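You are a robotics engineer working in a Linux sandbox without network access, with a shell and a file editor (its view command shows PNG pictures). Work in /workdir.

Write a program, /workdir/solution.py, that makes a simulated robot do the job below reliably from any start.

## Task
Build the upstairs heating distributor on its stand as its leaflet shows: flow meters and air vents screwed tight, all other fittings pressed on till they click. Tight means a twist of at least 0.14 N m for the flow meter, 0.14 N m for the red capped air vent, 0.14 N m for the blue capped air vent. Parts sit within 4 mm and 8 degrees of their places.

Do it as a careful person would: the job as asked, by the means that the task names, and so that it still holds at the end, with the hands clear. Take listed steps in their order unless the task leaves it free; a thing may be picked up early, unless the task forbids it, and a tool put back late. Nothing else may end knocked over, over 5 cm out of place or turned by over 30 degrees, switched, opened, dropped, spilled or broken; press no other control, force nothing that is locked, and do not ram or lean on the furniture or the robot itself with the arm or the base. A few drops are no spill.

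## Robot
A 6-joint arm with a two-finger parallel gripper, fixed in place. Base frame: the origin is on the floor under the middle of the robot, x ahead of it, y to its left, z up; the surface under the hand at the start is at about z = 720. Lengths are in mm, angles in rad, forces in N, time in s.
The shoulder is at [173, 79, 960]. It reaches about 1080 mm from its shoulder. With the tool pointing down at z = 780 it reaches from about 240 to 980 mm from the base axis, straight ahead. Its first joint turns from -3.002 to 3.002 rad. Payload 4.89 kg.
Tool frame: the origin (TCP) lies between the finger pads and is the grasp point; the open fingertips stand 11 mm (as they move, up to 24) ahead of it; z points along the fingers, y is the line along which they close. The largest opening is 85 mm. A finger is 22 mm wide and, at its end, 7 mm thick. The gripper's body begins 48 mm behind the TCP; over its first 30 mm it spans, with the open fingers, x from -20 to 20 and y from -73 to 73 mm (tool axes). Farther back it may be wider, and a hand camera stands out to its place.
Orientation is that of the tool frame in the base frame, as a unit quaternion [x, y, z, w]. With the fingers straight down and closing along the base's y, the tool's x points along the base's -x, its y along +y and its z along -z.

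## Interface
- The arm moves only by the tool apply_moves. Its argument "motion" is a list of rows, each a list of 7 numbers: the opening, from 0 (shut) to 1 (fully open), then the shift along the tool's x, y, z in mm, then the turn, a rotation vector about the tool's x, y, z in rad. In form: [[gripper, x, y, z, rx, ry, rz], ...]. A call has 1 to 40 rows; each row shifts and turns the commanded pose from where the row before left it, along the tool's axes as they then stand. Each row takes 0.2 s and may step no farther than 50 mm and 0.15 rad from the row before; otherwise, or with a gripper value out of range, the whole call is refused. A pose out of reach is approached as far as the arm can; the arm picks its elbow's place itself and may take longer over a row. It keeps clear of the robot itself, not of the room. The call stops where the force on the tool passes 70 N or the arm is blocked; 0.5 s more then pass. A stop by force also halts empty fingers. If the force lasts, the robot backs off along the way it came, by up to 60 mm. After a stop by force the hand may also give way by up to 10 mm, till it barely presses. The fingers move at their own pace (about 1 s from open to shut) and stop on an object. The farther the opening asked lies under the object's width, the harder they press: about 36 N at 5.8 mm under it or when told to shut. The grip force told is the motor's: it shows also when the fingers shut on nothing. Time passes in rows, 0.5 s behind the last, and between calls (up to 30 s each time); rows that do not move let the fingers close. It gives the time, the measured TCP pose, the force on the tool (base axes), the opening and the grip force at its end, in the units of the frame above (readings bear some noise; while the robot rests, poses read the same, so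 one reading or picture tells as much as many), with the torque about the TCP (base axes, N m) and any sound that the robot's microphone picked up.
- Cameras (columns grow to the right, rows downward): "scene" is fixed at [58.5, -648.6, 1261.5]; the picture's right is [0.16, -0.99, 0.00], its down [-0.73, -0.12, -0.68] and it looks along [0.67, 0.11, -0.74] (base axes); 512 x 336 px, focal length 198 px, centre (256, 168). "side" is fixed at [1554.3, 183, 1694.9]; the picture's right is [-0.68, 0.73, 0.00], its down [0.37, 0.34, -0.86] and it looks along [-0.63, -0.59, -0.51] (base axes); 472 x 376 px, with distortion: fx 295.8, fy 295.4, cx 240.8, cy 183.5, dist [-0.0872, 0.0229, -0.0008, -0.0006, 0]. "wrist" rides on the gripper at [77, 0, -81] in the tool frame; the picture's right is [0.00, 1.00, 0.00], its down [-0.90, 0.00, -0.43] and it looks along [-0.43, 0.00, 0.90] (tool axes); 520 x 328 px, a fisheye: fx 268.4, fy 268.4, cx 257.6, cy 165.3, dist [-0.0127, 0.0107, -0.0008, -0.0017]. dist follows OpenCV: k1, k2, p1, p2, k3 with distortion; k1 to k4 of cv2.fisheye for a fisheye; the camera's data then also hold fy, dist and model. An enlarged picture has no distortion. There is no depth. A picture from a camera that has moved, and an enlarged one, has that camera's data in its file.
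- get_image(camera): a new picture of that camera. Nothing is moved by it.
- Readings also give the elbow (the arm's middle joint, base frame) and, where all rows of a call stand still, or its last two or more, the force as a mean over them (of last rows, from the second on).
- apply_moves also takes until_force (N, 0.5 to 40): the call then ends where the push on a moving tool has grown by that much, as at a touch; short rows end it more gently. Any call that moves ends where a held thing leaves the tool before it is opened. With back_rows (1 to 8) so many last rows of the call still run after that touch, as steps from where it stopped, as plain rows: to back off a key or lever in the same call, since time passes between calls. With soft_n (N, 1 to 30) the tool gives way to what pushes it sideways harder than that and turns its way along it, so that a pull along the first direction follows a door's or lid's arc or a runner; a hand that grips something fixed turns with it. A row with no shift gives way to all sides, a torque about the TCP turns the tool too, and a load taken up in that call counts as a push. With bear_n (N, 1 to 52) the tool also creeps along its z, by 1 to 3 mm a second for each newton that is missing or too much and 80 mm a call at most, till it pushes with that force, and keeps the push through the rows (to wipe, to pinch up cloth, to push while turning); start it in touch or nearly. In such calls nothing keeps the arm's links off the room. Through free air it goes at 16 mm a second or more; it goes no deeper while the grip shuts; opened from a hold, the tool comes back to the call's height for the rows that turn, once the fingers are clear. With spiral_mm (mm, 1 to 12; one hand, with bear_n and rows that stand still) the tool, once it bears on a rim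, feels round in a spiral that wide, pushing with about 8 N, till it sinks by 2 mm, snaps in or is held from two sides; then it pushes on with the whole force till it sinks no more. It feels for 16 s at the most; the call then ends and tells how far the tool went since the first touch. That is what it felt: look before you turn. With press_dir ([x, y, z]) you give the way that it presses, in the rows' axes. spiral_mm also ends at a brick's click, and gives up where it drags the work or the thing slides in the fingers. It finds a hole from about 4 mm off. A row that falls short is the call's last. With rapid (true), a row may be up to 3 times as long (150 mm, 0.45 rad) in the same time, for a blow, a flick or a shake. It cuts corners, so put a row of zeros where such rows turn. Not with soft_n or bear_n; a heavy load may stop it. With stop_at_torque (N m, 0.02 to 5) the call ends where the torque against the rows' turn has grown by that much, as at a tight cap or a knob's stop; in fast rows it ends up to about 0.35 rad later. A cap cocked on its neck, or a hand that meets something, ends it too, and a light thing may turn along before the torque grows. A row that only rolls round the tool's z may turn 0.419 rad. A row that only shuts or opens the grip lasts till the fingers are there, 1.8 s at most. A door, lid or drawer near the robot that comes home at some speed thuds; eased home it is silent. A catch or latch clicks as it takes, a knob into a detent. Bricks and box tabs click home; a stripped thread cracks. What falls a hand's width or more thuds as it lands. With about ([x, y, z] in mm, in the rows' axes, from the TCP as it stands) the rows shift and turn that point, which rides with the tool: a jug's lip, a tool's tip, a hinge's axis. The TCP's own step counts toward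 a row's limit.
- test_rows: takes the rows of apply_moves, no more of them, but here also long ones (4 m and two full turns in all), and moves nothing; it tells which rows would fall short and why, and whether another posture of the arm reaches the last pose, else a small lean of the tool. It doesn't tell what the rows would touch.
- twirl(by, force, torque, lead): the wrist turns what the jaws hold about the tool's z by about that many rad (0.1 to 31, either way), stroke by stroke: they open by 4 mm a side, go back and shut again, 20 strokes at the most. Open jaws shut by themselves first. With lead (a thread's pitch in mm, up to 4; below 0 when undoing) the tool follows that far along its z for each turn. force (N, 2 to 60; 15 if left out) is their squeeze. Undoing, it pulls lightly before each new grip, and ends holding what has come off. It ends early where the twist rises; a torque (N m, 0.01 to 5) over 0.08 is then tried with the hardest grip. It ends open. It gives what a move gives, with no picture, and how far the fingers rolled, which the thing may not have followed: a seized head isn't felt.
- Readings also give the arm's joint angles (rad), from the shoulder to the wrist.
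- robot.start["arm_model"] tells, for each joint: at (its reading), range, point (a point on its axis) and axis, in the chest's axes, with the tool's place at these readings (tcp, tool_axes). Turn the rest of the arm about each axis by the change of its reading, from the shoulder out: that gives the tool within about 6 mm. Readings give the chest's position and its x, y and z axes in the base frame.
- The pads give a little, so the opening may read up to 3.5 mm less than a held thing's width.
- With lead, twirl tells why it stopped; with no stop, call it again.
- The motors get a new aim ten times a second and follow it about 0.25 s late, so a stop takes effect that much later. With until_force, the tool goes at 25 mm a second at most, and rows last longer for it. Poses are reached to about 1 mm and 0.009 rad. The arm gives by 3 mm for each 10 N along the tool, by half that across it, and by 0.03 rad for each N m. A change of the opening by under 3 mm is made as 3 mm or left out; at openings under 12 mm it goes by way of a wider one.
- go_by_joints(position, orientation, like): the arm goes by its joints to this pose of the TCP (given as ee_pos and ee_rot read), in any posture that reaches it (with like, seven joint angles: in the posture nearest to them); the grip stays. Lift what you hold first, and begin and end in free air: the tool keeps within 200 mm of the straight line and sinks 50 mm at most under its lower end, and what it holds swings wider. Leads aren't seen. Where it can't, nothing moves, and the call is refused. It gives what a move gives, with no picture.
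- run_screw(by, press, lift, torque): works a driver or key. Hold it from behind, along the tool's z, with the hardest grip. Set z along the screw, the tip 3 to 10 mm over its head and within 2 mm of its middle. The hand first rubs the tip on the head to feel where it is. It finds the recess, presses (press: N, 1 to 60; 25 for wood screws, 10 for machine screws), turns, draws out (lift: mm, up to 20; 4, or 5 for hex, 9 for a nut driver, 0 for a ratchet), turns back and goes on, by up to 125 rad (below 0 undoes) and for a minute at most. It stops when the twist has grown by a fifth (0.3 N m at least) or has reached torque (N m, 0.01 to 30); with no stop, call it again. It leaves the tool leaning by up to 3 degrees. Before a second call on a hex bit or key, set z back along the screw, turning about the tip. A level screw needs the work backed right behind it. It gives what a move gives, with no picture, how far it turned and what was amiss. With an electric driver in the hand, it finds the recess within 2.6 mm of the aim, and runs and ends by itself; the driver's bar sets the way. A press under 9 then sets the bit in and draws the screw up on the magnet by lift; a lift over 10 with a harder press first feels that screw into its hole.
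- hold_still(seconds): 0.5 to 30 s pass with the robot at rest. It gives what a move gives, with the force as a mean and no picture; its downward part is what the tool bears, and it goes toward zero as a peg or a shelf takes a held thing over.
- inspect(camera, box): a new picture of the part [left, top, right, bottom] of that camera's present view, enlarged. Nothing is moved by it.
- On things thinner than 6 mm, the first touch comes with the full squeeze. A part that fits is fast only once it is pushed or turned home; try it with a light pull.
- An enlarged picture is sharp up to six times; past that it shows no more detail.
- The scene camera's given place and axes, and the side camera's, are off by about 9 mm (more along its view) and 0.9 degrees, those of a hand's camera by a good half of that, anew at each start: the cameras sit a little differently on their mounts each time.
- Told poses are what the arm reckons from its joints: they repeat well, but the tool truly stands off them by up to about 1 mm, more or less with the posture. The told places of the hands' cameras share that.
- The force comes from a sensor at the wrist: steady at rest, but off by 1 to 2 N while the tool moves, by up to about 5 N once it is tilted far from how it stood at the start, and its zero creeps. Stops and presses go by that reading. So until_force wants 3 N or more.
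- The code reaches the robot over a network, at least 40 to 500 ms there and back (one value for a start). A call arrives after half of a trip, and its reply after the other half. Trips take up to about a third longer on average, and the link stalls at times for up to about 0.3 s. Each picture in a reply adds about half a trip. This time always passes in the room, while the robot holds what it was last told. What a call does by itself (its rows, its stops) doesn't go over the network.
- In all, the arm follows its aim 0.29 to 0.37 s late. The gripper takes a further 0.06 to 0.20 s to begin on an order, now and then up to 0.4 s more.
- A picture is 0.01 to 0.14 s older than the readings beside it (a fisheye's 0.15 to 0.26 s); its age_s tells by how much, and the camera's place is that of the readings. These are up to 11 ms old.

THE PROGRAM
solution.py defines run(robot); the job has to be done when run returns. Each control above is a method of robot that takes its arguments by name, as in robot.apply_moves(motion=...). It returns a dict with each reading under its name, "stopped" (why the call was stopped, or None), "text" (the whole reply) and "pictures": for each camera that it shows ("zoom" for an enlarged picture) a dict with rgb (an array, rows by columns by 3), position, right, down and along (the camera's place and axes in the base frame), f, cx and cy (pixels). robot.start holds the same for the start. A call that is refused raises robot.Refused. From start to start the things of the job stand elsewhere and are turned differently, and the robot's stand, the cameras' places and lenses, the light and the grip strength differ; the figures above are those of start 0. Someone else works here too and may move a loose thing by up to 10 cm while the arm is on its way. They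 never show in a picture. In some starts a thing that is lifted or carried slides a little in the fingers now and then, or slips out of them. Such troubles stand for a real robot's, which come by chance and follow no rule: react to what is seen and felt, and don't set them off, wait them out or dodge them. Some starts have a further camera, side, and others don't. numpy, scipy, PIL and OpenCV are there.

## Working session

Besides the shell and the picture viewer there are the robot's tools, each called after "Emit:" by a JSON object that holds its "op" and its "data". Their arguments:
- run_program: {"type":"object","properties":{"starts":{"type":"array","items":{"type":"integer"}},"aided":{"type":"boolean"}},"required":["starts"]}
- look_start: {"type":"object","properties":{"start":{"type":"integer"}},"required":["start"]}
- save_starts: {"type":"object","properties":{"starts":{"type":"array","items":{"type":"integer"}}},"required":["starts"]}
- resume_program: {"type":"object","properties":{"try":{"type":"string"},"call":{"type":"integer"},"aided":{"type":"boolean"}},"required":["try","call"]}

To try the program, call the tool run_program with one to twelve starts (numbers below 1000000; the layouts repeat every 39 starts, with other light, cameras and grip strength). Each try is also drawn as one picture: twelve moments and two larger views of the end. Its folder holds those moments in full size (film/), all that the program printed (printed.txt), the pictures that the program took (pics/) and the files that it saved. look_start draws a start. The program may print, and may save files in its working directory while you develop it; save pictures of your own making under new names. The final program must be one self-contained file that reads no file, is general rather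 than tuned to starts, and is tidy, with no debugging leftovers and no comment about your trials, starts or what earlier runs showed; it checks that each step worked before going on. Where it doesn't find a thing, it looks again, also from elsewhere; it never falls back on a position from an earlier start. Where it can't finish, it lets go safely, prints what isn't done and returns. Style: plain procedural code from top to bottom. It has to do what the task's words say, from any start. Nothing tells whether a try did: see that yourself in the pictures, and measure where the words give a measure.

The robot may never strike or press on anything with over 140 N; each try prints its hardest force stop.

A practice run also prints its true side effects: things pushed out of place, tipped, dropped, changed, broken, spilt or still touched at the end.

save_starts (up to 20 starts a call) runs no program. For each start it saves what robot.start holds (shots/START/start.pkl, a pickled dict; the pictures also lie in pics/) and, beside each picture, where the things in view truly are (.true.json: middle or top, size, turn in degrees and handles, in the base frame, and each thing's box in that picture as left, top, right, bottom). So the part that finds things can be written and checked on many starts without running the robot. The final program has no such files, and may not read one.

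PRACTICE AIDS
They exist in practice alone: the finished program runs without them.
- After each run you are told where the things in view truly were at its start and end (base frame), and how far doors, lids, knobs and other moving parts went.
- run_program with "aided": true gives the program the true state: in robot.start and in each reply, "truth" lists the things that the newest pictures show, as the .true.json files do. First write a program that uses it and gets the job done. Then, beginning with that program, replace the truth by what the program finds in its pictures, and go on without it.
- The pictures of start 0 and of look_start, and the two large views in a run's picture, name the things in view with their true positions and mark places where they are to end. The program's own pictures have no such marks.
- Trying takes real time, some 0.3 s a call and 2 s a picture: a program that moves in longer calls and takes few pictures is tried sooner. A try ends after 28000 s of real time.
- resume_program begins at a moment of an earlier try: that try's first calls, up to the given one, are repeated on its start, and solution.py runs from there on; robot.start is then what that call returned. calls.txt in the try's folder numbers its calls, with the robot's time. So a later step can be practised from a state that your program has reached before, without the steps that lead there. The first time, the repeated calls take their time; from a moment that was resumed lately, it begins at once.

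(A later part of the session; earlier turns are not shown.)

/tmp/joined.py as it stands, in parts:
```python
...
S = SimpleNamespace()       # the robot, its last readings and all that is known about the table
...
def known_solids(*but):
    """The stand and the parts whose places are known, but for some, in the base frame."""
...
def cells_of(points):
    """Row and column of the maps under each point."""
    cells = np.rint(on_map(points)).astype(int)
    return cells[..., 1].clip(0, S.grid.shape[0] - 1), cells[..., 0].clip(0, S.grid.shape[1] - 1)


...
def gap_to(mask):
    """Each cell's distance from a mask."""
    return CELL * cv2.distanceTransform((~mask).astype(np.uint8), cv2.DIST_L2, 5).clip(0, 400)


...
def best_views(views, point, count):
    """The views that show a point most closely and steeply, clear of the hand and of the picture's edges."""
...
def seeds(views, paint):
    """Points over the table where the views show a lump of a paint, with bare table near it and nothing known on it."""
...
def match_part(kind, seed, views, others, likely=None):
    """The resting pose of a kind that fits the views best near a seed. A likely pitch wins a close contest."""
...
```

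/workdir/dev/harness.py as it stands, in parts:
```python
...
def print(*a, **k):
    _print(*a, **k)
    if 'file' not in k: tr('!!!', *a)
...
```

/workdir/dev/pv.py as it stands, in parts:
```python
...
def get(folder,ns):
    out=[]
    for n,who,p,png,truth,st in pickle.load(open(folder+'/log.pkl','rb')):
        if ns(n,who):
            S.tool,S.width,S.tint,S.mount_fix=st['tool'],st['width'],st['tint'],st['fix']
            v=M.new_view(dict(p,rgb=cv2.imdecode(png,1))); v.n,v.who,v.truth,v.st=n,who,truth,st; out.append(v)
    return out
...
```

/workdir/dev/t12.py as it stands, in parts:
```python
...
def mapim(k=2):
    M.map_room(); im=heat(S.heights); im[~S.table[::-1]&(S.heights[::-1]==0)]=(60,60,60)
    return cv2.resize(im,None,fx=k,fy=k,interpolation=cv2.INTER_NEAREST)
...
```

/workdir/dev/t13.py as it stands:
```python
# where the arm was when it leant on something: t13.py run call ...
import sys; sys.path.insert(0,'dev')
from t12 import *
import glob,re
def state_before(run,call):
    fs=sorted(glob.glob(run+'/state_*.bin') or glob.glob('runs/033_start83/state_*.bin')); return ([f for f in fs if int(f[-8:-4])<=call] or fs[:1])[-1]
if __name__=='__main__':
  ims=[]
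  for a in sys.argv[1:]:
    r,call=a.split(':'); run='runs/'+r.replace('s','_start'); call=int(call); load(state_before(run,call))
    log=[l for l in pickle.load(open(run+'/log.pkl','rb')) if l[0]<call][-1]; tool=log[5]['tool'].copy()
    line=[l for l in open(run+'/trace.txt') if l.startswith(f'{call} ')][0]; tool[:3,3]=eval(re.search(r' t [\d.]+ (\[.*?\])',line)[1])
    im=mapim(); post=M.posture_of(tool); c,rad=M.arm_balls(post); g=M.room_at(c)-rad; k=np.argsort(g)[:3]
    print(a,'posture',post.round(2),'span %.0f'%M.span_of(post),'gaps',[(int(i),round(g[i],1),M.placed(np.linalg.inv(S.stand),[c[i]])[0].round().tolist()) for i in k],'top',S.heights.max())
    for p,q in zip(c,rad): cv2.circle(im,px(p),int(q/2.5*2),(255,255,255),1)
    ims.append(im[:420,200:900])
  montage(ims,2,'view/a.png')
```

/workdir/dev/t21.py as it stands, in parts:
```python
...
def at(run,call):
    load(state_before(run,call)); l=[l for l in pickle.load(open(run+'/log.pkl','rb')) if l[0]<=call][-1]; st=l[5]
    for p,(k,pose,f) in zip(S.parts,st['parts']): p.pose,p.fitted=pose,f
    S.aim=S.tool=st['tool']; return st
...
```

Emit:
{"op": "run_program", "data": {"starts": [7811,7812,7813,7815,7816,7817,7818,7819,7821,7822,7823,7824]}}

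```text
start 7811: the program ran to its end; ended at 1951 s after 579 calls; force stops 0; side effects: none; picture: runs/048_start7811/film.png
truly, at the start (base frame, mm): flow bar middle [641.0, -406.0, 750.0], turned 45.0 degrees; return bar middle [686.0, -450.0, 750.0], turned 45.0 degrees; saddle clip middle [284.0, -346.0, 731.0], turned 105.0 degrees; saddle clip middle [344.0, -456.0, 731.0], turned 72.0 degrees; saddle clip middle [422.0, -488.0, 731.0], turned -160.0 degrees; saddle clip middle [395.0, -563.0, 731.0], turned 99.0 degrees; flow meter middle [835.0, 106.0, 733.0], turned -27.0 degrees; flow meter middle [869.0, -266.0, 733.0], turned -118.0 degrees; flow meter middle [801.0, -164.0, 733.0], turned -105.0 degrees; flow meter middle [868.0, 1.0, 733.0], turned -19.0 degrees; red capped air vent middle [747.0, -85.0, 735.0], turned -117.0 degrees; blue capped air vent middle [408.0, -657.0, 735.0], turned -178.0 degrees; valve actuator middle [581.0, -99.0, 740.0], turned 58.0 degrees; valve actuator middle [625.0, 65.0, 740.0], turned -15.0 degrees; valve actuator middle [941.0, -145.0, 740.0], turned 31.0 degrees; valve actuator middle [730.0, 59.0, 740.0], turned 140.0 degrees
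truly, at the end (base frame, mm): flow bar middle [502.0, -269.0, 800.0], turned 45.0 degrees; return bar middle [567.0, -331.0, 767.0], turned 45.0 degrees; saddle clip middle [445.0, -325.0, 810.0], turned 45.0 degrees; saddle clip middle [608.0, -163.0, 810.0], turned 45.0 degrees; saddle clip middle [509.0, -389.0, 777.0], turned -135.0 degrees; saddle clip middle [672.0, -226.0, 777.0], turned -135.0 degrees; flow meter middle [579.0, -191.0, 846.0], turned -64.0 degrees; flow meter middle [473.0, -298.0, 846.0], turned 30.0 degrees; flow meter middle [508.0, -262.0, 846.0], turned -84.0 degrees; flow meter middle [544.0, -227.0, 846.0], turned 57.0 degrees; red capped air vent middle [637.0, -133.0, 842.0], turned 102.0 degrees; blue capped air vent middle [701.0, -196.0, 809.0], turned 84.0 degrees; valve actuator middle [538.0, -361.0, 810.0], turned -124.0 degrees; valve actuator middle [573.0, -325.0, 810.0], turned 87.0 degrees; valve actuator middle [644.0, -254.0, 810.0], turned -108.0 degrees; valve actuator middle [608.0, -290.0, 810.0], turned -110.0 degrees
filled 20 t 1951.0 cpu 158 wall 3710

start 7812: the program ran to its end; ended at 3843 s after 1311 calls; force stops 0; side effects: mani head0 on the floor; picture: runs/048_start7812/film.png
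truly, at the start (base frame, mm): flow bar middle [712.0, -406.0, 750.0], turned 45.0 degrees; return bar middle [757.0, -450.0, 750.0], turned 45.0 degrees; saddle clip middle [394.0, -494.0, 731.0], turned 127.0 degrees; saddle clip middle [456.0, -418.0, 731.0], turned -26.0 degrees; saddle clip middle [677.0, -360.0, 731.0], turned 144.0 degrees; saddle clip middle [289.0, -307.0, 731.0], turned 73.0 degrees; flow meter middle [647.0, -119.0, 733.0], turned 28.0 degrees; flow meter middle [951.0, -98.0, 733.0], turned 126.0 degrees; flow meter middle [859.0, 2.0, 733.0], turned 67.0 degrees; flow meter middle [1018.0, -229.0, 733.0], turned 104.0 degrees; red capped air vent middle [767.0, -37.0, 735.0], turned -155.0 degrees; blue capped air vent middle [520.0, -726.0, 735.0], turned 164.0 degrees; valve actuator middle [971.0, -304.0, 740.0], turned 130.0 degrees; valve actuator middle [921.0, -257.0, 740.0], turned -155.0 degrees; valve actuator middle [879.0, -151.0, 740.0], turned 164.0 degrees; valve actuator middle [799.0, 99.0, 740.0], turned -6.0 degrees
truly, at the end (base frame, mm): flow bar middle [573.0, -268.0, 800.0], turned 45.0 degrees; return bar middle [637.0, -331.0, 767.0], turned 45.0 degrees; saddle clip middle [679.0, -163.0, 810.0], turned -135.0 degrees; saddle clip middle [580.0, -389.0, 777.0], turned 45.0 degrees; saddle clip middle [743.0, -226.0, 777.0], turned -135.0 degrees; saddle clip middle [516.0, -325.0, 810.0], turned 45.0 degrees; flow meter middle [544.0, -297.0, 846.0], turned -133.0 degrees; flow meter middle [650.0, -191.0, 846.0], turned -108.0 degrees; flow meter middle [579.0, -262.0, 846.0], turned -76.0 degrees; flow meter middle [614.0, -227.0, 846.0], turned 107.0 degrees; red capped air vent middle [708.0,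 -134.0, 842.0], turned -16.0 degrees; blue capped air vent middle [772.0, -196.0, 809.0], turned 50.0 degrees; valve actuator middle [832.0, -626.0, 25.0], turned 140.0 degrees; valve actuator middle [608.0, -360.0, 810.0], turned -122.0 degrees; valve actuator middle [678.0, -290.0, 810.0], turned -106.0 degrees; valve actuator middle [643.0, -325.0, 810.0], turned 68.0 degrees
Setback: the arm could not go down.
Setback: the arm could not go down.
Setback: the actuator left the fingers.
Setback: there is no clear way for the arm.
Setback: there is no clear way for the arm.
Setback: the fingers find no way to the actuator.
Not done. Still to be put on: actuator, blue handle, red handle, blue dial, red dial
filled 15 t 3843.1 cpu 291 wall 6289

start 7813: the program ran to its end; ended at 2433 s after 683 calls; force stops 0; side effects: none; picture: runs/048_start7813/film.png
truly, at the start (base frame, mm): flow bar middle [747.0, -441.0, 750.0], turned 45.0 degrees; return bar middle [792.0, -486.0, 750.0], turned 45.0 degrees; saddle clip middle [553.0, -531.0, 731.0], turned -147.0 degrees; saddle clip middle [487.0, -602.0, 731.0], turned 48.0 degrees; saddle clip middle [510.0, -455.0, 731.0], turned -90.0 degrees; saddle clip middle [436.0, -377.0, 731.0], turned -166.0 degrees; flow meter middle [801.0, -27.0, 733.0], turned 147.0 degrees; flow meter middle [826.0, -169.0, 733.0], turned 88.0 degrees; flow meter middle [850.0, -99.0, 733.0], turned -178.0 degrees; flow meter middle [863.0, -235.0, 733.0], turned -116.0 degrees; red capped air vent middle [893.0, 21.0, 735.0], turned -69.0 degrees; blue capped air vent middle [654.0, -700.0, 735.0], turned 153.0 degrees; valve actuator middle [1022.0, -236.0, 740.0], turned 52.0 degrees; valve actuator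 middle [970.0, -300.0, 740.0], turned 58.0 degrees; valve actuator middle [997.0, -50.0, 740.0], turned 69.0 degrees; valve actuator middle [1089.0, -176.0, 740.0], turned -93.0 degrees
truly, at the end (base frame, mm): flow bar middle [609.0, -302.0, 800.0], turned 45.0 degrees; return bar middle [673.0, -366.0, 767.0], turned 45.0 degrees; saddle clip middle [778.0, -261.0, 777.0], turned -135.0 degrees; saddle clip middle [615.0, -424.0, 777.0], turned 45.0 degrees; saddle clip middle [552.0, -361.0, 810.0], turned -134.0 degrees; saddle clip middle [714.0, -198.0, 810.0], turned -135.0 degrees; flow meter middle [651.0, -261.0, 846.0], turned 28.0 degrees; flow meter middle [615.0, -296.0, 846.0], turned 102.0 degrees; flow meter middle [580.0, -332.0, 846.0], turned 53.0 degrees; flow meter middle [686.0, -225.0, 846.0], turned 57.0 degrees; red capped air vent middle [744.0, -167.0, 842.0], turned -109.0 degrees; blue capped air vent middle [808.0, -231.0, 809.0], turned 56.0 degrees; valve actuator middle [644.0, -395.0, 810.0], turned -97.0 degrees; valve actuator middle [715.0, -324.0, 810.0], turned -103.0 degrees; valve actuator middle [679.0, -360.0, 810.0], turned -102.0 degrees; valve actuator middle [750.0, -289.0, 810.0], turned 130.0 degrees
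Setback: a finger met something beside the return bar.
Setback: the return bar left the fingers.
filled 20 t 2432.6 cpu 184 wall 4481

start 7815: the program ran to its end; ended at 2188 s after 635 calls; force stops 0; side effects: none; picture: runs/048_start7815/film.png
truly, at the start (base frame, mm): flow bar middle [641.0, -476.0, 750.0], turned 45.0 degrees; return bar middle [772.0, -527.0, 749.0], turned 46.0 degrees; saddle clip middle [356.0, -536.0, 731.0], turned 119.0 degrees; saddle clip middle [596.0, -686.0, 731.0], turned -53.0 degrees; saddle clip middle [183.0, -542.0, 731.0], turned -139.0 degrees; saddle clip middle [432.0, -613.0, 731.0], turned -106.0 degrees; flow meter middle [852.0, 5.0, 733.0], turned -28.0 degrees; flow meter middle [888.0, -316.0, 733.0], turned 55.0 degrees; flow meter middle [658.0, -110.0, 733.0], turned -87.0 degrees; flow meter middle [699.0, -155.0, 733.0], turned -179.0 degrees; red capped air vent middle [769.0, 15.0, 735.0], turned 75.0 degrees; blue capped air vent middle [522.0, -714.0, 735.0], turned 88.0 degrees; valve actuator middle [811.0, -58.0, 740.0], turned 51.0 degrees; valve actuator middle [834.0, -149.0, 740.0], turned -15.0 degrees; valve actuator middle [549.0, -155.0, 740.0], turned 113.0 degrees; valve actuator middle [731.0, -43.0, 740.0], turned -109.0 degrees
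truly, at the end (base frame, mm): flow bar middle [504.0, -338.0, 800.0], turned 45.0 degrees; return bar middle [567.0, -402.0, 767.0], turned 45.0 degrees; saddle clip middle [446.0, -396.0, 810.0], turned 45.0 degrees; saddle clip middle [608.0, -233.0, 810.0], turned 45.0 degrees; saddle clip middle [509.0, -460.0, 777.0], turned -135.0 degrees; saddle clip middle [672.0, -297.0, 777.0], turned -135.0 degrees; flow meter middle [580.0, -261.0, 846.0], turned -116.0 degrees; flow meter middle [545.0, -296.0, 846.0], turned -31.0 degrees; flow meter middle [510.0, -332.0, 846.0], turned -121.0 degrees; flow meter middle [474.0, -367.0, 846.0], turned -118.0 degrees; red capped air vent middle [638.0, -203.0, 842.0], turned -20.0 degrees; blue capped air vent middle [701.0, -266.0, 809.0], turned -114.0 degrees; valve actuator middle [573.0, -396.0, 810.0], turned -96.0 degrees; valve actuator middle [644.0, -325.0, 810.0], turned 39.0 degrees; valve actuator middle [608.0, -360.0, 810.0], turned -168.0 degrees; valve actuator middle [538.0, -431.0, 810.0], turned -91.0 degrees
Setback: the actuator is no longer where it was.
Setback: the fingers find no way to the blue dial.
Setback: the fingers find no way to the blue dial.
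Setback: the fingers find no way to the blue dial.
filled 20 t 2187.9 cpu 177 wall 4009

start 7816: the program ran to its end; ended at 1989 s after 589 calls; force stops 0; side effects: none; picture: runs/048_start7816/film.png
truly, at the start (base frame, mm): flow bar middle [712.0, -406.0, 750.0], turned 45.0 degrees; return bar middle [757.0, -450.0, 750.0], turned 45.0 degrees; saddle clip middle [551.0, -643.0, 731.0], turned 133.0 degrees; saddle clip middle [515.0, -209.0, 731.0], turned -47.0 degrees; saddle clip middle [400.0, -349.0, 731.0], turned 174.0 degrees; saddle clip middle [325.0, -420.0, 731.0], turned 144.0 degrees; flow meter middle [873.0, -20.0, 733.0], turned 26.0 degrees; flow meter middle [484.0, -274.0, 733.0], turned 11.0 degrees; flow meter middle [636.0, -122.0, 733.0], turned -118.0 degrees; flow meter middle [673.0, -21.0, 733.0], turned -166.0 degrees; red capped air vent middle [784.0, -53.0, 735.0], turned 60.0 degrees; blue capped air vent middle [489.0, -447.0, 735.0], turned 10.0 degrees; valve actuator middle [909.0, -172.0, 740.0], turned -30.0 degrees; valve actuator middle [974.0, -110.0, 740.0], turned 148.0 degrees; valve actuator middle [580.0, -162.0, 740.0], turned 167.0 degrees; valve actuator middle [750.0, 91.0, 740.0], turned -84.0 degrees
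truly, at the end (base frame, mm): flow bar middle [573.0, -268.0, 800.0], turned 45.0 degrees; return bar middle [637.0, -331.0, 767.0], turned 45.0 degrees; saddle clip middle [516.0, -325.0, 810.0], turned -135.0 degrees; saddle clip middle [679.0, -163.0, 810.0], turned 45.0 degrees; saddle clip middle [580.0, -389.0, 777.0], turned -135.0 degrees; saddle clip middle [743.0, -226.0, 777.0], turned -135.0 degrees; flow meter middle [614.0, -227.0, 846.0], turned -92.0 degrees; flow meter middle [543.0, -297.0, 846.0], turned -75.0 degrees; flow meter middle [579.0, -262.0, 846.0], turned -66.0 degrees; flow meter middle [649.0, -191.0, 846.0], turned -78.0 degrees; red capped air vent middle [707.0, -133.0, 842.0], turned 65.0 degrees; blue capped air vent middle [771.0, -197.0, 809.0], turned -127.0 degrees; valve actuator middle [678.0, -290.0, 810.0], turned -158.0 degrees; valve actuator middle [643.0, -325.0, 810.0], turned -122.0 degrees; valve actuator middle [713.0, -255.0, 810.0], turned 27.0 degrees; valve actuator middle [607.0, -361.0, 810.0], turned 55.0 degrees
Setback: the actuator left the fingers.
Setback: the actuator left the fingers.
Setback: the red handle left the fingers.
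filled 20 t 1988.6 cpu 173 wall 4142

start 7817: the program ran to its end; ended at 2200 s after 676 calls; force stops 0; side effects: none; picture: runs/048_start7817/film.png
truly, at the start (base frame, mm): flow bar middle [712.0, -547.0, 750.0], turned 45.0 degrees; return bar middle [757.0, -592.0, 750.0], turned 45.0 degrees; saddle clip middle [404.0, -484.0, 731.0], turned -59.0 degrees; saddle clip middle [460.0, -413.0, 731.0], turned 167.0 degrees; saddle clip middle [498.0, -770.0, 731.0], turned 114.0 degrees; saddle clip middle [392.0, -562.0, 731.0], turned 53.0 degrees; flow meter middle [873.0, -546.0, 733.0], turned 161.0 degrees; flow meter middle [598.0, -315.0, 733.0], turned 32.0 degrees; flow meter middle [812.0, -244.0, 733.0], turned 25.0 degrees; flow meter middle [888.0, -308.0, 733.0], turned -2.0 degrees; red capped air vent middle [907.0, -224.0, 735.0], turned -21.0 degrees; blue capped air vent middle [282.0, -671.0, 735.0], turned 112.0 degrees; valve actuator middle [774.0, -82.0, 740.0], turned 173.0 degrees; valve actuator middle [713.0, -160.0, 740.0], turned 27.0 degrees; valve actuator middle [1014.0, -380.0, 740.0], turned 42.0 degrees; valve actuator middle [1051.0, -292.0, 740.0], turned -68.0 degrees
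truly, at the end (base frame, mm): flow bar middle [573.0, -409.0, 800.0], turned 45.0 degrees; return bar middle [638.0, -472.0, 767.0], turned 45.0 degrees; saddle clip middle [679.0, -304.0, 810.0], turned 45.0 degrees; saddle clip middle [516.0, -467.0, 810.0], turned -135.0 degrees; saddle clip middle [580.0, -530.0, 777.0], turned 45.0 degrees; saddle clip middle [742.0, -368.0, 777.0], turned 45.0 degrees; flow meter middle [544.0, -438.0, 846.0], turned -108.0 degrees; flow meter middle [579.0, -403.0, 846.0], turned -132.0 degrees; flow meter middle [615.0, -368.0, 846.0], turned -139.0 degrees; flow meter middle [650.0, -332.0, 846.0], turned 45.0 degrees; red capped air vent middle [708.0, -274.0, 842.0], turned 99.0 degrees; blue capped air vent middle [772.0, -337.0, 809.0], turned -15.0 degrees; valve actuator middle [714.0, -395.0, 810.0], turned 48.0 degrees; valve actuator middle [679.0, -430.0, 810.0], turned 39.0 degrees; valve actuator middle [644.0, -466.0, 810.0], turned 128.0 degrees; valve actuator middle [608.0, -501.0, 810.0], turned 120.0 degrees
Setback: the arm could not go down.
Setback: the arm could not go down.
filled 20 t 2199.8 cpu 200 wall 4484

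start 7818: the program ran to its end; ended at 1746 s after 520 calls; force stops 0; side effects: none; picture: runs/048_start7818/film.png
truly, at the start (base frame, mm): flow bar middle [560.0, -66.0, 750.0], turned -90.0 degrees; return bar middle [497.0, -66.0, 750.0], turned -90.0 degrees; saddle clip middle [809.0, 303.0, 731.0], turned -139.0 degrees; saddle clip middle [757.0, 193.0, 731.0], turned 41.0 degrees; saddle clip middle [614.0, 15.0, 731.0], turned -3.0 degrees; saddle clip middle [819.0, 134.0, 731.0], turned -170.0 degrees; flow meter middle [795.0, -374.0, 733.0], turned -37.0 degrees; flow meter middle [818.0, -48.0, 733.0], turned 61.0 degrees; flow meter middle [497.0, -442.0, 733.0], turned -177.0 degrees; flow meter middle [644.0, -390.0, 733.0], turned 6.0 degrees; red capped air vent middle [541.0, -318.0, 735.0], turned -27.0 degrees; blue capped air vent middle [519.0, 334.0, 735.0], turned 129.0 degrees; valve actuator middle [823.0, -129.0, 740.0], turned 64.0 degrees; valve actuator middle [637.0, -458.0, 740.0], turned -137.0 degrees; valve actuator middle [502.0, -385.0, 740.0], turned -177.0 degrees; valve actuator middle [694.0, -537.0, 740.0], turned -18.0 degrees
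truly, at the end (base frame, mm): flow bar middle [755.0, -66.0, 800.0], turned -90.0 degrees; return bar middle [665.0, -67.0, 767.0], turned -90.0 degrees; saddle clip middle [665.0, 15.0, 777.0], turned -90.0 degrees; saddle clip middle [665.0, -215.0, 777.0], turned 90.0 degrees; saddle clip middle [755.0, -215.0, 810.0], turned -90.0 degrees; saddle clip middle [755.0, 15.0, 810.0], turned 90.0 degrees; flow meter middle [755.0, -125.0, 846.0], turned -166.0 degrees; flow meter middle [755.0, -175.0, 846.0], turned 24.0 degrees; flow meter middle [755.0, -75.0, 846.0], turned 29.0 degrees; flow meter middle [755.0, -25.0, 846.0], turned -173.0 degrees; red capped air vent middle [754.0, -257.0, 842.0], turned 79.0 degrees; blue capped air vent middle [664.0, -257.0, 809.0], turned 106.0 degrees; valve actuator middle [665.0, -125.0, 810.0], turned -171.0 degrees; valve actuator middle [665.0, -75.0, 810.0], turned 49.0 degrees; valve actuator middle [665.0, -25.0, 810.0], turned 24.0 degrees; valve actuator middle [665.0, -175.0, 810.0], turned -164.0 degrees
filled 20 t 1746.0 cpu 150 wall 3055

start 7819: the program ran to its end; ended at 2728 s after 1197 calls; force stops 0; side effects: none; picture: runs/048_start7819/film.png
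truly, at the start (base frame, mm): flow bar middle [677.0, -583.0, 750.0], turned 45.0 degrees; return bar middle [721.0, -627.0, 750.0], turned 45.0 degrees; saddle clip middle [516.0, -859.0, 731.0], turned 12.0 degrees; saddle clip middle [388.0, -467.0, 731.0], turned 19.0 degrees; saddle clip middle [256.0, -549.0, 731.0], turned -139.0 degrees; saddle clip middle [316.0, -777.0, 731.0], turned 36.0 degrees; flow meter middle [969.0, -391.0, 733.0], turned -105.0 degrees; flow meter middle [908.0, -257.0, 733.0], turned 103.0 degrees; flow meter middle [869.0, -152.0, 733.0], turned -27.0 degrees; flow meter middle [820.0, -207.0, 733.0], turned -167.0 degrees; red capped air vent middle [621.0, -223.0, 735.0], turned 157.0 degrees; blue capped air vent middle [193.0, -614.0, 735.0], turned -139.0 degrees; valve actuator middle [877.0, -353.0, 740.0], turned 0.0 degrees; valve actuator middle [720.0, -227.0, 740.0], turned 156.0 degrees; valve actuator middle [773.0, -271.0, 740.0], turned 44.0 degrees; valve actuator middle [709.0, -87.0, 740.0], turned 141.0 degrees
truly, at the end (base frame, mm): flow bar middle [538.0, -445.0, 800.0], turned 45.0 degrees; return bar middle [603.0, -508.0, 767.0], turned 45.0 degrees; saddle clip middle [724.0, -519.0, 731.0], turned 60.0 degrees; saddle clip middle [481.0, -502.0, 810.0], turned 45.0 degrees; saddle clip middle [707.0, -403.0, 777.0], turned -135.0 degrees; saddle clip middle [545.0, -566.0, 777.0], turned 45.0 degrees; flow meter middle [772.0, -149.0, 733.0], turned 14.0 degrees; flow meter middle [908.0, -257.0, 733.0], turned 103.0 degrees; flow meter middle [869.0, -152.0, 733.0], turned -27.0 degrees; flow meter middle [820.0, -207.0, 733.0], turned -167.0 degrees; red capped air vent middle [621.0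, -223.0, 735.0], turned 157.0 degrees; blue capped air vent middle [193.0, -614.0, 735.0], turned -139.0 degrees; valve actuator middle [877.0, -353.0, 740.0], turned 0.0 degrees; valve actuator middle [720.0, -227.0, 740.0], turned 156.0 degrees; valve actuator middle [773.0, -271.0, 740.0], turned 44.0 degrees; valve actuator middle [709.0, -87.0, 740.0], turned 141.0 degrees
Setback: the clip left the fingers.
Not done. Still to be put on: clip, blue vent, red vent, meter, meter, meter, meter, actuator, actuator, actuator, actuator, blue handle, red handle, blue dial, red dial
filled 5 t 2727.5 cpu 232 wall 4905

start 7821: the program ran to its end; ended at 2267 s after 664 calls; force stops 0; side effects: none; picture: runs/048_start7821/film.png
truly, at the start (base frame, mm): flow bar middle [747.0, -370.0, 750.0], turned 45.0 degrees; return bar middle [792.0, -415.0, 750.0], turned 45.0 degrees; saddle clip middle [531.0, -703.0, 731.0], turned -160.0 degrees; saddle clip middle [390.0, -553.0, 731.0], turned -137.0 degrees; saddle clip middle [435.0, -469.0, 731.0], turned 0.0 degrees; saddle clip middle [733.0, -556.0, 731.0], turned 131.0 degrees; flow meter middle [714.0, 132.0, 733.0], turned 156.0 degrees; flow meter middle [1057.0, -145.0, 733.0], turned -63.0 degrees; flow meter middle [954.0, -182.0, 733.0], turned 117.0 degrees; flow meter middle [859.0, 53.0, 733.0], turned -46.0 degrees; red capped air vent middle [839.0, -61.0, 735.0], turned 127.0 degrees; blue capped air vent middle [278.0, -273.0, 735.0], turned -77.0 degrees; valve actuator middle [959.0, -71.0, 740.0], turned -163.0 degrees; valve actuator middle [779.0, -2.0, 740.0], turned -94.0 degrees; valve actuator middle [949.0, 85.0, 740.0], turned -64.0 degrees; valve actuator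 middle [1029.0, -42.0, 740.0], turned -41.0 degrees
truly, at the end (base frame, mm): flow bar middle [609.0, -232.0, 800.0], turned 45.0 degrees; return bar middle [673.0, -295.0, 767.0], turned 45.0 degrees; saddle clip middle [615.0, -353.0, 777.0], turned -135.0 degrees; saddle clip middle [552.0, -290.0, 810.0], turned -135.0 degrees; saddle clip middle [778.0, -191.0, 777.0], turned 45.0 degrees; saddle clip middle [714.0, -127.0, 810.0], turned -135.0 degrees; flow meter middle [686.0, -155.0, 846.0], turned 89.0 degrees; flow meter middle [651.0, -190.0, 846.0], turned -15.0 degrees; flow meter middle [580.0, -261.0, 846.0], turned -124.0 degrees; flow meter middle [615.0, -226.0, 846.0], turned -102.0 degrees; red capped air vent middle [744.0, -97.0, 842.0], turned -117.0 degrees; blue capped air vent middle [808.0, -160.0, 809.0], turned -168.0 degrees; valve actuator middle [715.0, -253.0, 810.0], turned 57.0 degrees; valve actuator middle [750.0, -218.0, 810.0], turned 89.0 degrees; valve actuator middle [679.0, -289.0, 810.0], turned 68.0 degrees; valve actuator middle [644.0, -324.0, 810.0], turned 49.0 degrees
filled 20 t 2266.5 cpu 183 wall 4120

start 7822: the program ran to its end; ended at 2302 s after 672 calls; force stops 0; side effects: none; picture: runs/048_start7822/film.png
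truly, at the start (base frame, mm): flow bar middle [712.0, -547.0, 750.0], turned 45.0 degrees; return bar middle [757.0, -592.0, 750.0], turned 45.0 degrees; saddle clip middle [437.0, -713.0, 731.0], turned 126.0 degrees; saddle clip middle [262.0, -643.0, 731.0], turned 158.0 degrees; saddle clip middle [439.0, -543.0, 731.0], turned -101.0 degrees; saddle clip middle [360.0, -701.0, 731.0], turned 14.0 degrees; flow meter middle [677.0, -48.0, 733.0], turned -11.0 degrees; flow meter middle [985.0, -323.0, 733.0], turned -134.0 degrees; flow meter middle [700.0, -182.0, 733.0], turned -56.0 degrees; flow meter middle [848.0, -301.0, 733.0], turned 112.0 degrees; red capped air vent middle [1009.0, -229.0, 735.0], turned -42.0 degrees; blue capped air vent middle [343.0, -544.0, 735.0], turned -135.0 degrees; valve actuator middle [938.0, -415.0, 740.0], turned 129.0 degrees; valve actuator middle [876.0, -111.0, 740.0], turned 59.0 degrees; valve actuator middle [956.0, -158.0, 740.0], turned -92.0 degrees; valve actuator middle [872.0, -204.0, 740.0], turned 47.0 degrees
truly, at the end (base frame, mm): flow bar middle [574.0, -409.0, 800.0], turned 45.0 degrees; return bar middle [638.0, -473.0, 767.0], turned 45.0 degrees; saddle clip middle [679.0, -304.0, 810.0], turned -135.0 degrees; saddle clip middle [580.0, -530.0, 777.0], turned -135.0 degrees; saddle clip middle [516.0, -467.0, 810.0], turned -135.0 degrees; saddle clip middle [743.0, -368.0, 777.0], turned 45.0 degrees; flow meter middle [580.0, -403.0, 846.0], turned 76.0 degrees; flow meter middle [545.0, -438.0, 846.0], turned 9.0 degrees; flow meter middle [615.0, -367.0, 846.0], turned -79.0 degrees; flow meter middle [651.0, -332.0, 846.0], turned -74.0 degrees; red capped air vent middle [708.0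, -273.0, 842.0], turned 71.0 degrees; blue capped air vent middle [772.0, -337.0, 809.0], turned -131.0 degrees; valve actuator middle [608.0, -502.0, 810.0], turned -145.0 degrees; valve actuator middle [644.0, -467.0, 810.0], turned -93.0 degrees; valve actuator middle [714.0, -396.0, 810.0], turned -115.0 degrees; valve actuator middle [679.0, -431.0, 810.0], turned 78.0 degrees
Setback: the actuator left the fingers.
Setback: the meter left the fingers.
Setback: the red vent left the fingers.
Setback: the blue handle left the fingers.
Setback: the fingers did not shut on the blue handle as they should.
Setback: the fingers did not shut on the blue handle as they should.
Setback: the fingers did not shut on the blue handle as they should.
filled 20 t 2301.5 cpu 171 wall 4115

start 7823: the program ran to its end; ended at 2020 s after 619 calls; force stops 0; side effects: none; picture: runs/048_start7823/film.png
truly, at the start (base frame, mm): flow bar middle [747.0, -441.0, 750.0], turned 45.0 degrees; return bar middle [792.0, -486.0, 750.0], turned 45.0 degrees; saddle clip middle [424.0, -605.0, 731.0], turned -136.0 degrees; saddle clip middle [491.0, -513.0, 731.0], turned 162.0 degrees; saddle clip middle [480.0, -410.0, 731.0], turned -141.0 degrees; saddle clip middle [370.0, -548.0, 731.0], turned 50.0 degrees; flow meter middle [782.0, -105.0, 733.0], turned -126.0 degrees; flow meter middle [655.0, -101.0, 733.0], turned 146.0 degrees; flow meter middle [991.0, -204.0, 733.0], turned 84.0 degrees; flow meter middle [877.0, -180.0, 733.0], turned 29.0 degrees; red capped air vent middle [820.0, 15.0, 735.0], turned -79.0 degrees; blue capped air vent middle [524.0, -647.0, 735.0], turned 58.0 degrees; valve actuator middle [754.0, -42.0, 740.0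], turned 74.0 degrees; valve actuator middle [939.0, 64.0, 740.0], turned -156.0 degrees; valve actuator middle [1070.0, -148.0, 740.0], turned 132.0 degrees; valve actuator middle [898.0, -80.0, 740.0], turned -151.0 degrees
truly, at the end (base frame, mm): flow bar middle [609.0, -303.0, 800.0], turned 45.0 degrees; return bar middle [673.0, -367.0, 767.0], turned 45.0 degrees; saddle clip middle [552.0, -361.0, 810.0], turned -135.0 degrees; saddle clip middle [714.0, -198.0, 810.0], turned -135.0 degrees; saddle clip middle [615.0, -424.0, 777.0], turned -135.0 degrees; saddle clip middle [778.0, -262.0, 777.0], turned 45.0 degrees; flow meter middle [685.0, -226.0, 846.0], turned 78.0 degrees; flow meter middle [650.0, -261.0, 846.0], turned 85.0 degrees; flow meter middle [580.0, -332.0, 846.0], turned 70.0 degrees; flow meter middle [615.0, -297.0, 846.0], turned -156.0 degrees; red capped air vent middle [743.0, -168.0, 842.0], turned -43.0 degrees; blue capped air vent middle [807.0, -232.0, 809.0], turned -145.0 degrees; valve actuator middle [679.0, -361.0, 810.0], turned 64.0 degrees; valve actuator middle [714.0, -325.0, 810.0], turned -98.0 degrees; valve actuator middle [643.0, -396.0, 810.0], turned -99.0 degrees; valve actuator middle [749.0, -290.0, 810.0], turned -90.0 degrees
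filled 20 t 2019.7 cpu 175 wall 3903

start 7824: the program ran to its end; ended at 2028 s after 618 calls; force stops 0; side effects: none; picture: runs/048_start7824/film.png
truly, at the start (base frame, mm): flow bar middle [677.0, -441.0, 750.0], turned 45.0 degrees; return bar middle [721.0, -486.0, 750.0], turned 45.0 degrees; saddle clip middle [280.0, -616.0, 731.0], turned 26.0 degrees; saddle clip middle [427.0, -560.0, 731.0], turned -44.0 degrees; saddle clip middle [469.0, -797.0, 731.0], turned -29.0 degrees; saddle clip middle [274.0, -470.0, 731.0], turned 169.0 degrees; flow meter middle [830.0, -213.0, 733.0], turned 152.0 degrees; flow meter middle [769.0, -103.0, 733.0], turned 151.0 degrees; flow meter middle [791.0, -508.0, 733.0], turned 28.0 degrees; flow meter middle [932.0, -240.0, 733.0], turned -134.0 degrees; red capped air vent middle [989.0, -159.0, 735.0], turned -131.0 degrees; blue capped air vent middle [364.0, -604.0, 735.0], turned -6.0 degrees; valve actuator middle [780.0, -9.0, 740.0], turned -77.0 degrees; valve actuator middle [913.0, -33.0, 740.0], turned -20.0 degrees; valve actuator middle [734.0, -166.0, 740.0], turned 141.0 degrees; valve actuator middle [610.0, -145.0, 740.0], turned -148.0 degrees
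truly, at the end (base frame, mm): flow bar middle [538.0, -303.0, 800.0], turned 45.0 degrees; return bar middle [601.0, -367.0, 767.0], turned 45.0 degrees; saddle clip middle [545.0, -424.0, 777.0], turned 45.0 degrees; saddle clip middle [644.0, -198.0, 810.0], turned 45.0 degrees; saddle clip middle [481.0, -361.0, 810.0], turned 45.0 degrees; saddle clip middle [707.0, -261.0, 777.0], turned -135.0 degrees; flow meter middle [579.0, -262.0, 846.0], turned -76.0 degrees; flow meter middle [544.0, -297.0, 846.0], turned -96.0 degrees; flow meter middle [614.0, -226.0, 846.0], turned -94.0 degrees; flow meter middle [509.0, -333.0, 846.0], turned 0.0 degrees; red capped air vent middle [672.0, -168.0, 842.0], turned -41.0 degrees; blue capped air vent middle [736.0, -232.0, 809.0], turned -132.0 degrees; valve actuator middle [572.0, -397.0, 810.0], turned 53.0 degrees; valve actuator middle [643.0, -326.0, 810.0], turned 89.0 degrees; valve actuator middle [678.0, -290.0, 810.0], turned 48.0 degrees; valve actuator middle [607.0, -361.0, 810.0], turned 74.0 degrees
filled 20 t 2027.5 cpu 178 wall 4005
```

```bash
cd /workdir; python dev/tv.py runs/048_start7819 100 330 | cut -c1-250; echo; python dev/tv.py runs/048_start7812 | grep -n -B3 -A6 "could not go down" | cut -c1-250 | head -40; python dev/tv.py runs/048_start7812 | grep -A30 -B3 "actuator left" | cut -c1-250
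```

```text
  101 !!! search clip (array([66.3, -215.3, 11.5]), 'clip: no truth')
= 101 ^0.1 w32.0
  111 meter c 8.8 30 [-0.5 0.9] toolz [0. -0.3] [308.9 -221.4] 990 axis [-0.9 -0.5] ^0.1
  116  to [293.9 -195.4] ^-0.2
  bar True[0.6 -45.6 29.5] return bar: no truth
= 124
  128 !!! search meter (array([298.8, -200.1, 13.]), 'meter: no truth')
= 128
  130 meter to spot c38.9 w 58 16 sw120 pitch 90 from [298.1 -201.] to [325.1 65.1] ^0.5 w57.9 ^-0.1
= 140 return bar
= 140 clip
  142 clip final c3.0 w 55 16 sw0 pitch 0 from [-425.8 -32.7] to [-113.7 -45.9] ^-0.5 w54.4 ^8.8 ^10.3 ^0.6 heard: snap ^-0.8
= 158 clip
  160 clip final c3.1 w 55 16 sw0 pitch 0 from [-306.6 171.5] to [114.9 -45.4] ^-1.0 w54.4 ^8.7 ^10.0 ^0.6 heard: snap ^-0.6
= 176 clip
  178 clip final c8.7 w 55 16 sw7 pitch 0 from [-155.3 134.9] to [-114.5 45.2] ^0.4 w54.4 ^1.0 heard: snap STOP ^-0.1
= 190 clip
  193 clip c 8.2 75 [-0.3 1.] toolz [0.1 -0.5] [65.3 -215.7] 922 axis [-0. -0.] ^0.5
  198  to [45.8 -143.3]
  246 !!! search clip False
  286 !!! search clip False
  326 !!! search clip False

23-  174 meter to spot c39.5 w 58 16 sw68 pitch 90 from [281.9 -229.] to [223.5 11.8] ^0.4 w58.0 ^0.2
24-= 184 return bar
25-  186 meter to spot c42.3 w 26 9 sw128 pitch 90 from [38.1 120.4] to [-248.5 -134.7]
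26:  190 !!! Setback: the arm could not go down.
27-  194 meter to spot c43.3 w 26 9 sw128 pitch 90 from [38.1 120.4] to [-248.5 -134.7]
28:  198 !!! Setback: the arm could not go down.
29-  202 meter to spot c43.8 w 26 16 sw128 pitch 90 from [38. 120.5] to [-248.5 -134.5] ^0.2 w25.6 ^0.3
30-= 212 clip
31-  214 clip final c3.1 w 55 16 sw0 pitch 0 from [-302.2 130.1] to [-114.5 -45.2] ^0.4 w54.4 ^0.4 heard: snap ^-2.2
32-= 226 clip
33-  228 clip final c3.1 w 55 16 sw0 pitch 0 from [-310. -120.5] to [114.1 -44.3] ^-0.1 w54.4 ^0.5 heard: snap ^-1.0
34-= 240 clip
     439 twirl z861.638.0 fingers rolled: 15.481 strokes: 7 stopped: the twist at the wrist rose to the torque asked for
= 440 actuator
  442 actuator final c0.0 w 40 16 sw0 pitch 0 from [0. -150.] to [-75.2 -45.1] ^0.3 w39.6 heard: thud stopped in row 7: the held t [449 press_on/bring/travel LEFT]
  449 !!! Setback: the actuator left the fingers. heard: thud
  456 !!! search actuator (array([-15.1, 211.1, 25.8]), 'actuator: no truth')
  458 actuator to spot c16.4 w 40 16 sw60 pitch 90 from [219.8 -192.4] to [350. 50.] ^-0.1 w39.6 ^-0.5
  470 actuator final c0.0 w 40 16 sw0 pitch 0 from [350.2 51.3] to [-75.2 -45.1] ^-0.9 w39.6 ^5.2 heard: snap ^-1.0
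= 482 actuator
  484 actuator to spot c19.1 w 40 16 sw60 pitch 90 from [385.1 145.5] to [260. 10.] ^-0.1 w39.6 ^-1.4
  496 actuator final c0.0 w 40 16 sw0 pitch 0 from [259.3 9.8] to [-25.2 -44.9] ^-0.2 w39.6 ^1.9 heard: snap STOP ^-0.1
= 508 actuator
  510 actuator to spot c31.2 w 40 16 sw90 pitch 90 from [265.2 -88.7] to [247.5 -42.5] ^0.5 w39.6 ^-0.0
  522 actuator to spot c13.1 w 40 16 sw38 pitch 90 from [271.3 -32.6] to [270. -20.] ^0.4 w39.2 ^-0.4
  534 actuator final c0.0 w 40 16 sw0 pitch 0 from [270.1 -20.1] to [24.8 -44.6] ^0.1 w39.6 ^1.7 heard: snap ^0.3
= 546 actuator | rc548 FALSE  recheck False None
  596 !!! search actuator False
  636 !!! search actuator False
  676 !!! search actuator (array([-109.8, 366.7, 20.]), 'actuator: no truth') | rc678 FALSE  recheck False None
  727 !!! search actuator (array([-114.3, 368.1, 20.]), 'actuator: no truth') | rc729 FALSE  recheck False None
  735 !!! Setback: there is no clear way for the arm.
  776 !!! search actuator False
  816 !!! search actuator False
  856 !!! search actuator (array([-111.4, 366.7, 20.]), 'actuator: no truth') | rc858 FALSE  recheck False None
  907 !!! search actuator (array([-112. , 370.1, 20.]), 'actuator: no truth') | rc909 FALSE  recheck False None
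= 909 actuator
  958 !!! search actuator False
  998 !!! search actuator False
  1038 !!! search actuator (array([-110.2, 367.4, 20.]), 'actuator: no truth') | rc1040 FALSE  recheck False None
  1046 !!! Setback: there is no clear way for the arm.
  1087 !!! search actuator (array([-113.1, 370.1, 20.]), 'actuator: no truth')
  1089 !!! Setback: the fingers find no way to the actuator. | rc1092 FALSE  recheck False None
  1140 !!! search actuator False
  1180 !!! search actuator False
  1220 !!! search actuator (array([-110.7, 366.9, 20.]), 'actuator: no truth') | rc1222 FALSE  recheck False None
```

```bash
cd /workdir && grep -n "picture" runs/048_start7819/trace.txt | awk -F'[: ]' '$2>186 && $2<215 {printf "%s ",$2}'; python dev/pv.py 048s7819:192,200,202,204,206 -p c=4 s=.8
```

```text
192 200 202 204 206 209 211 213 
```

View /workdir/view/a.png

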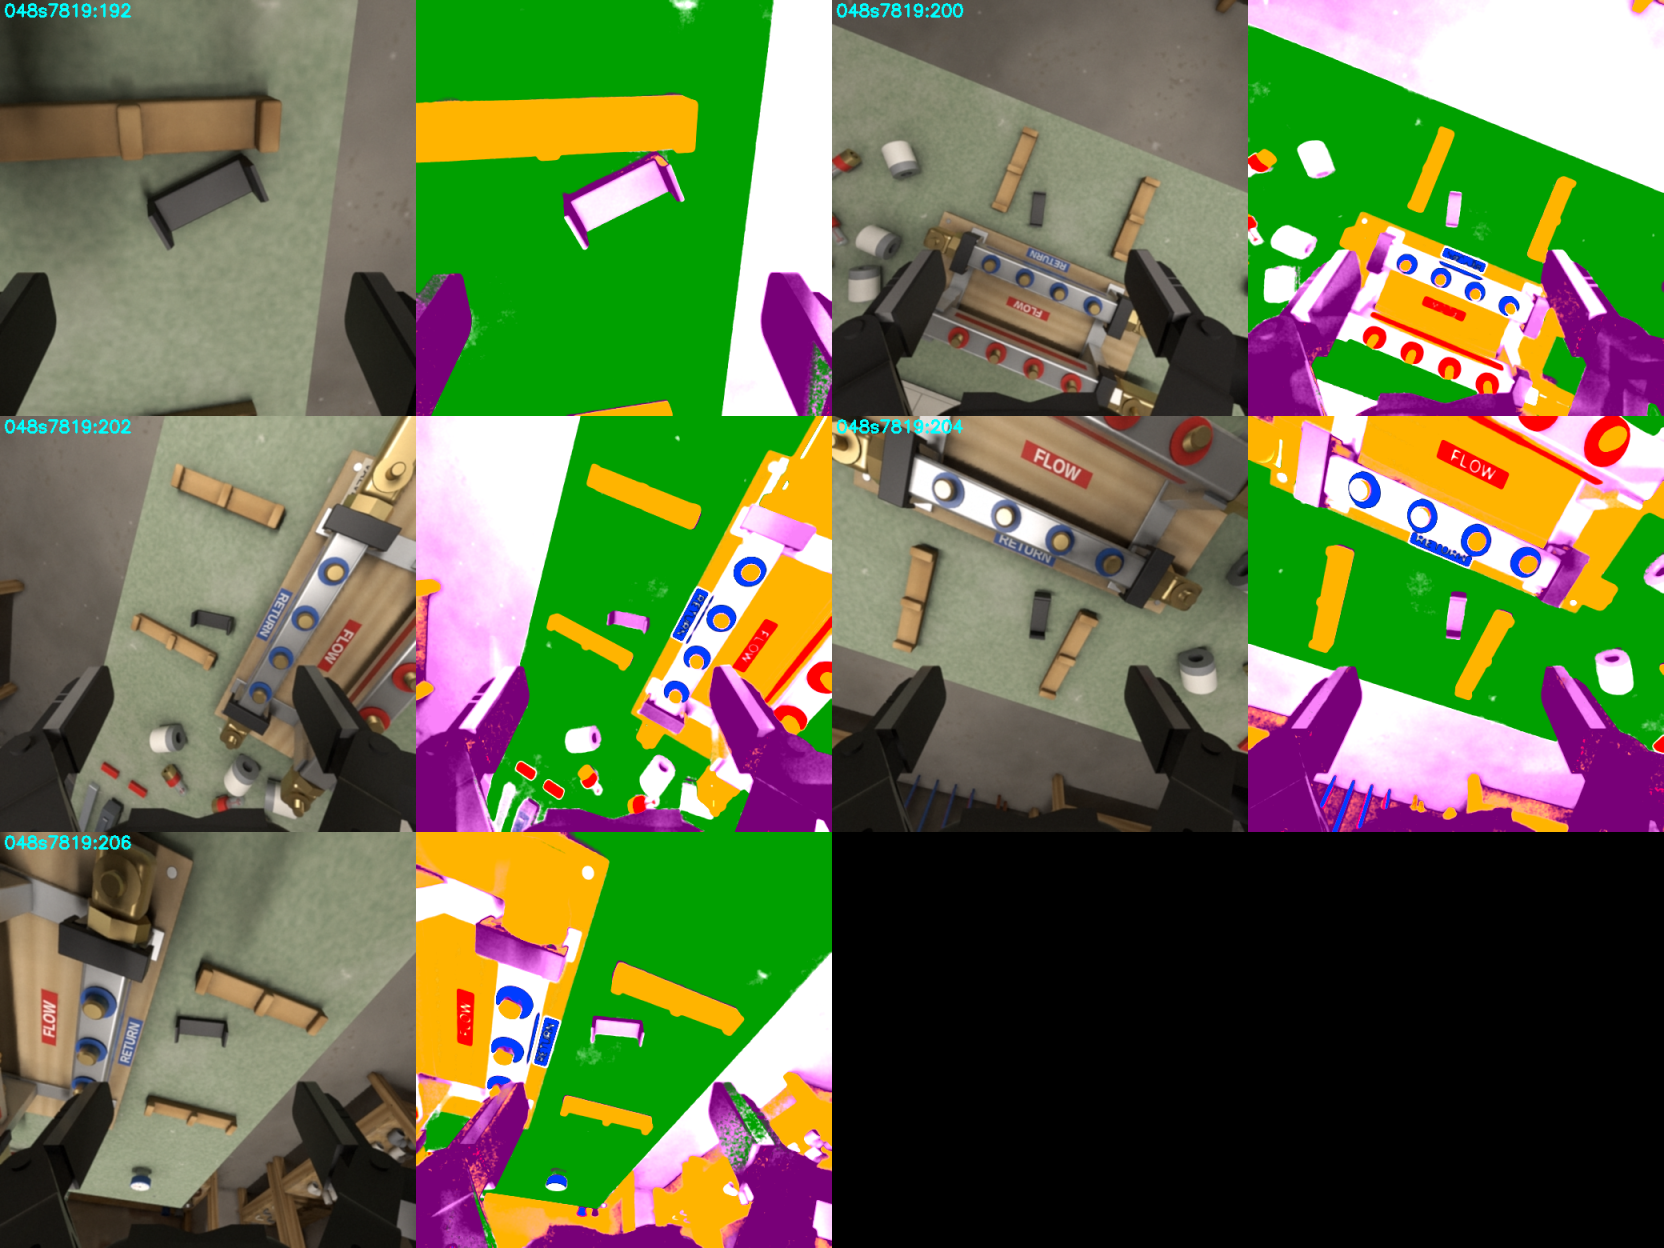

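```bash
cd /workdir && cat > dev/t51.py <<'E'
import sys; sys.path.insert(0,'dev')
from t21 import *
run='runs/048_start7819'; at(run,206)
print('strangers',[sp(p) for p in S.strangers]); print('refuted',[sp(p) for p in S.refuted])
vs=get(run,lambda n,w:n in (200,202,204,206)); c=np.array([724,-519,731.])
print('clutter',S.clutter[M.cells_of(c)],M.gap_to(S.clutter>150)[M.cells_of(c)],M.gap_to(S.clutter>70)[M.cells_of(c)])
for seed in M.seeds(vs,M.BLACK):
    near=M.best_views(vs,seed,3); m=near and M.match_part('clip',seed,near,M.known_solids()); print(sp(seed),len(near),m and (m.trust,m.quality,m.score))
im=mapim(); cv2.circle(im,px(c),10,(255,255,255),1); cv2.imwrite('view/a.png',im)
E
python dev/t51.py
```

```text
strangers [array([ 451., -207.]), array([ 457., -138.]), array([ 147., -206.]), array([  61., -141.])]
refuted [array([ 451., -207.]), array([ 457., -138.]), array([ 147., -206.]), array([  61., -141.]), array([ 451., -207.]), array([ 457., -138.]), array([ 147., -206.]), array([  61., -141.]), array([ 451., -207.]), array([ 457., -138.]), array([ 147., -206.]), array([  61., -141.])]
clutter 0.0 417.5 370.0
[  45. -140.] 3 (np.float64(3.6548118205369917), (np.float64(0.7081626971852768), np.float64(0.999498746867168)), np.float64(1233.2503766479558))
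[-12. -67.] 3 (np.float64(0.0), (np.float64(0.07499643112062812), np.float64(0.9518539325842696)), np.float64(107.41296562217978))
[ 20. -65.] 3 (np.float64(0.0), (np.float64(0.044576627011896436), np.float64(0.9479268292682927)), np.float64(100.47046362726519))
[-175.  -27.] 0 []
[-90. -25.] 2 (np.float64(0.0), (np.float64(0.06216242661448141), np.float64(0.8813197969543147)), np.float64(56.690544227067086))
[-52. -25.] 3 (np.float64(0.0), (np.float64(-0.14599307159353347), np.float64(0.9539583333333332)), np.float64(17.982306763558615))
```

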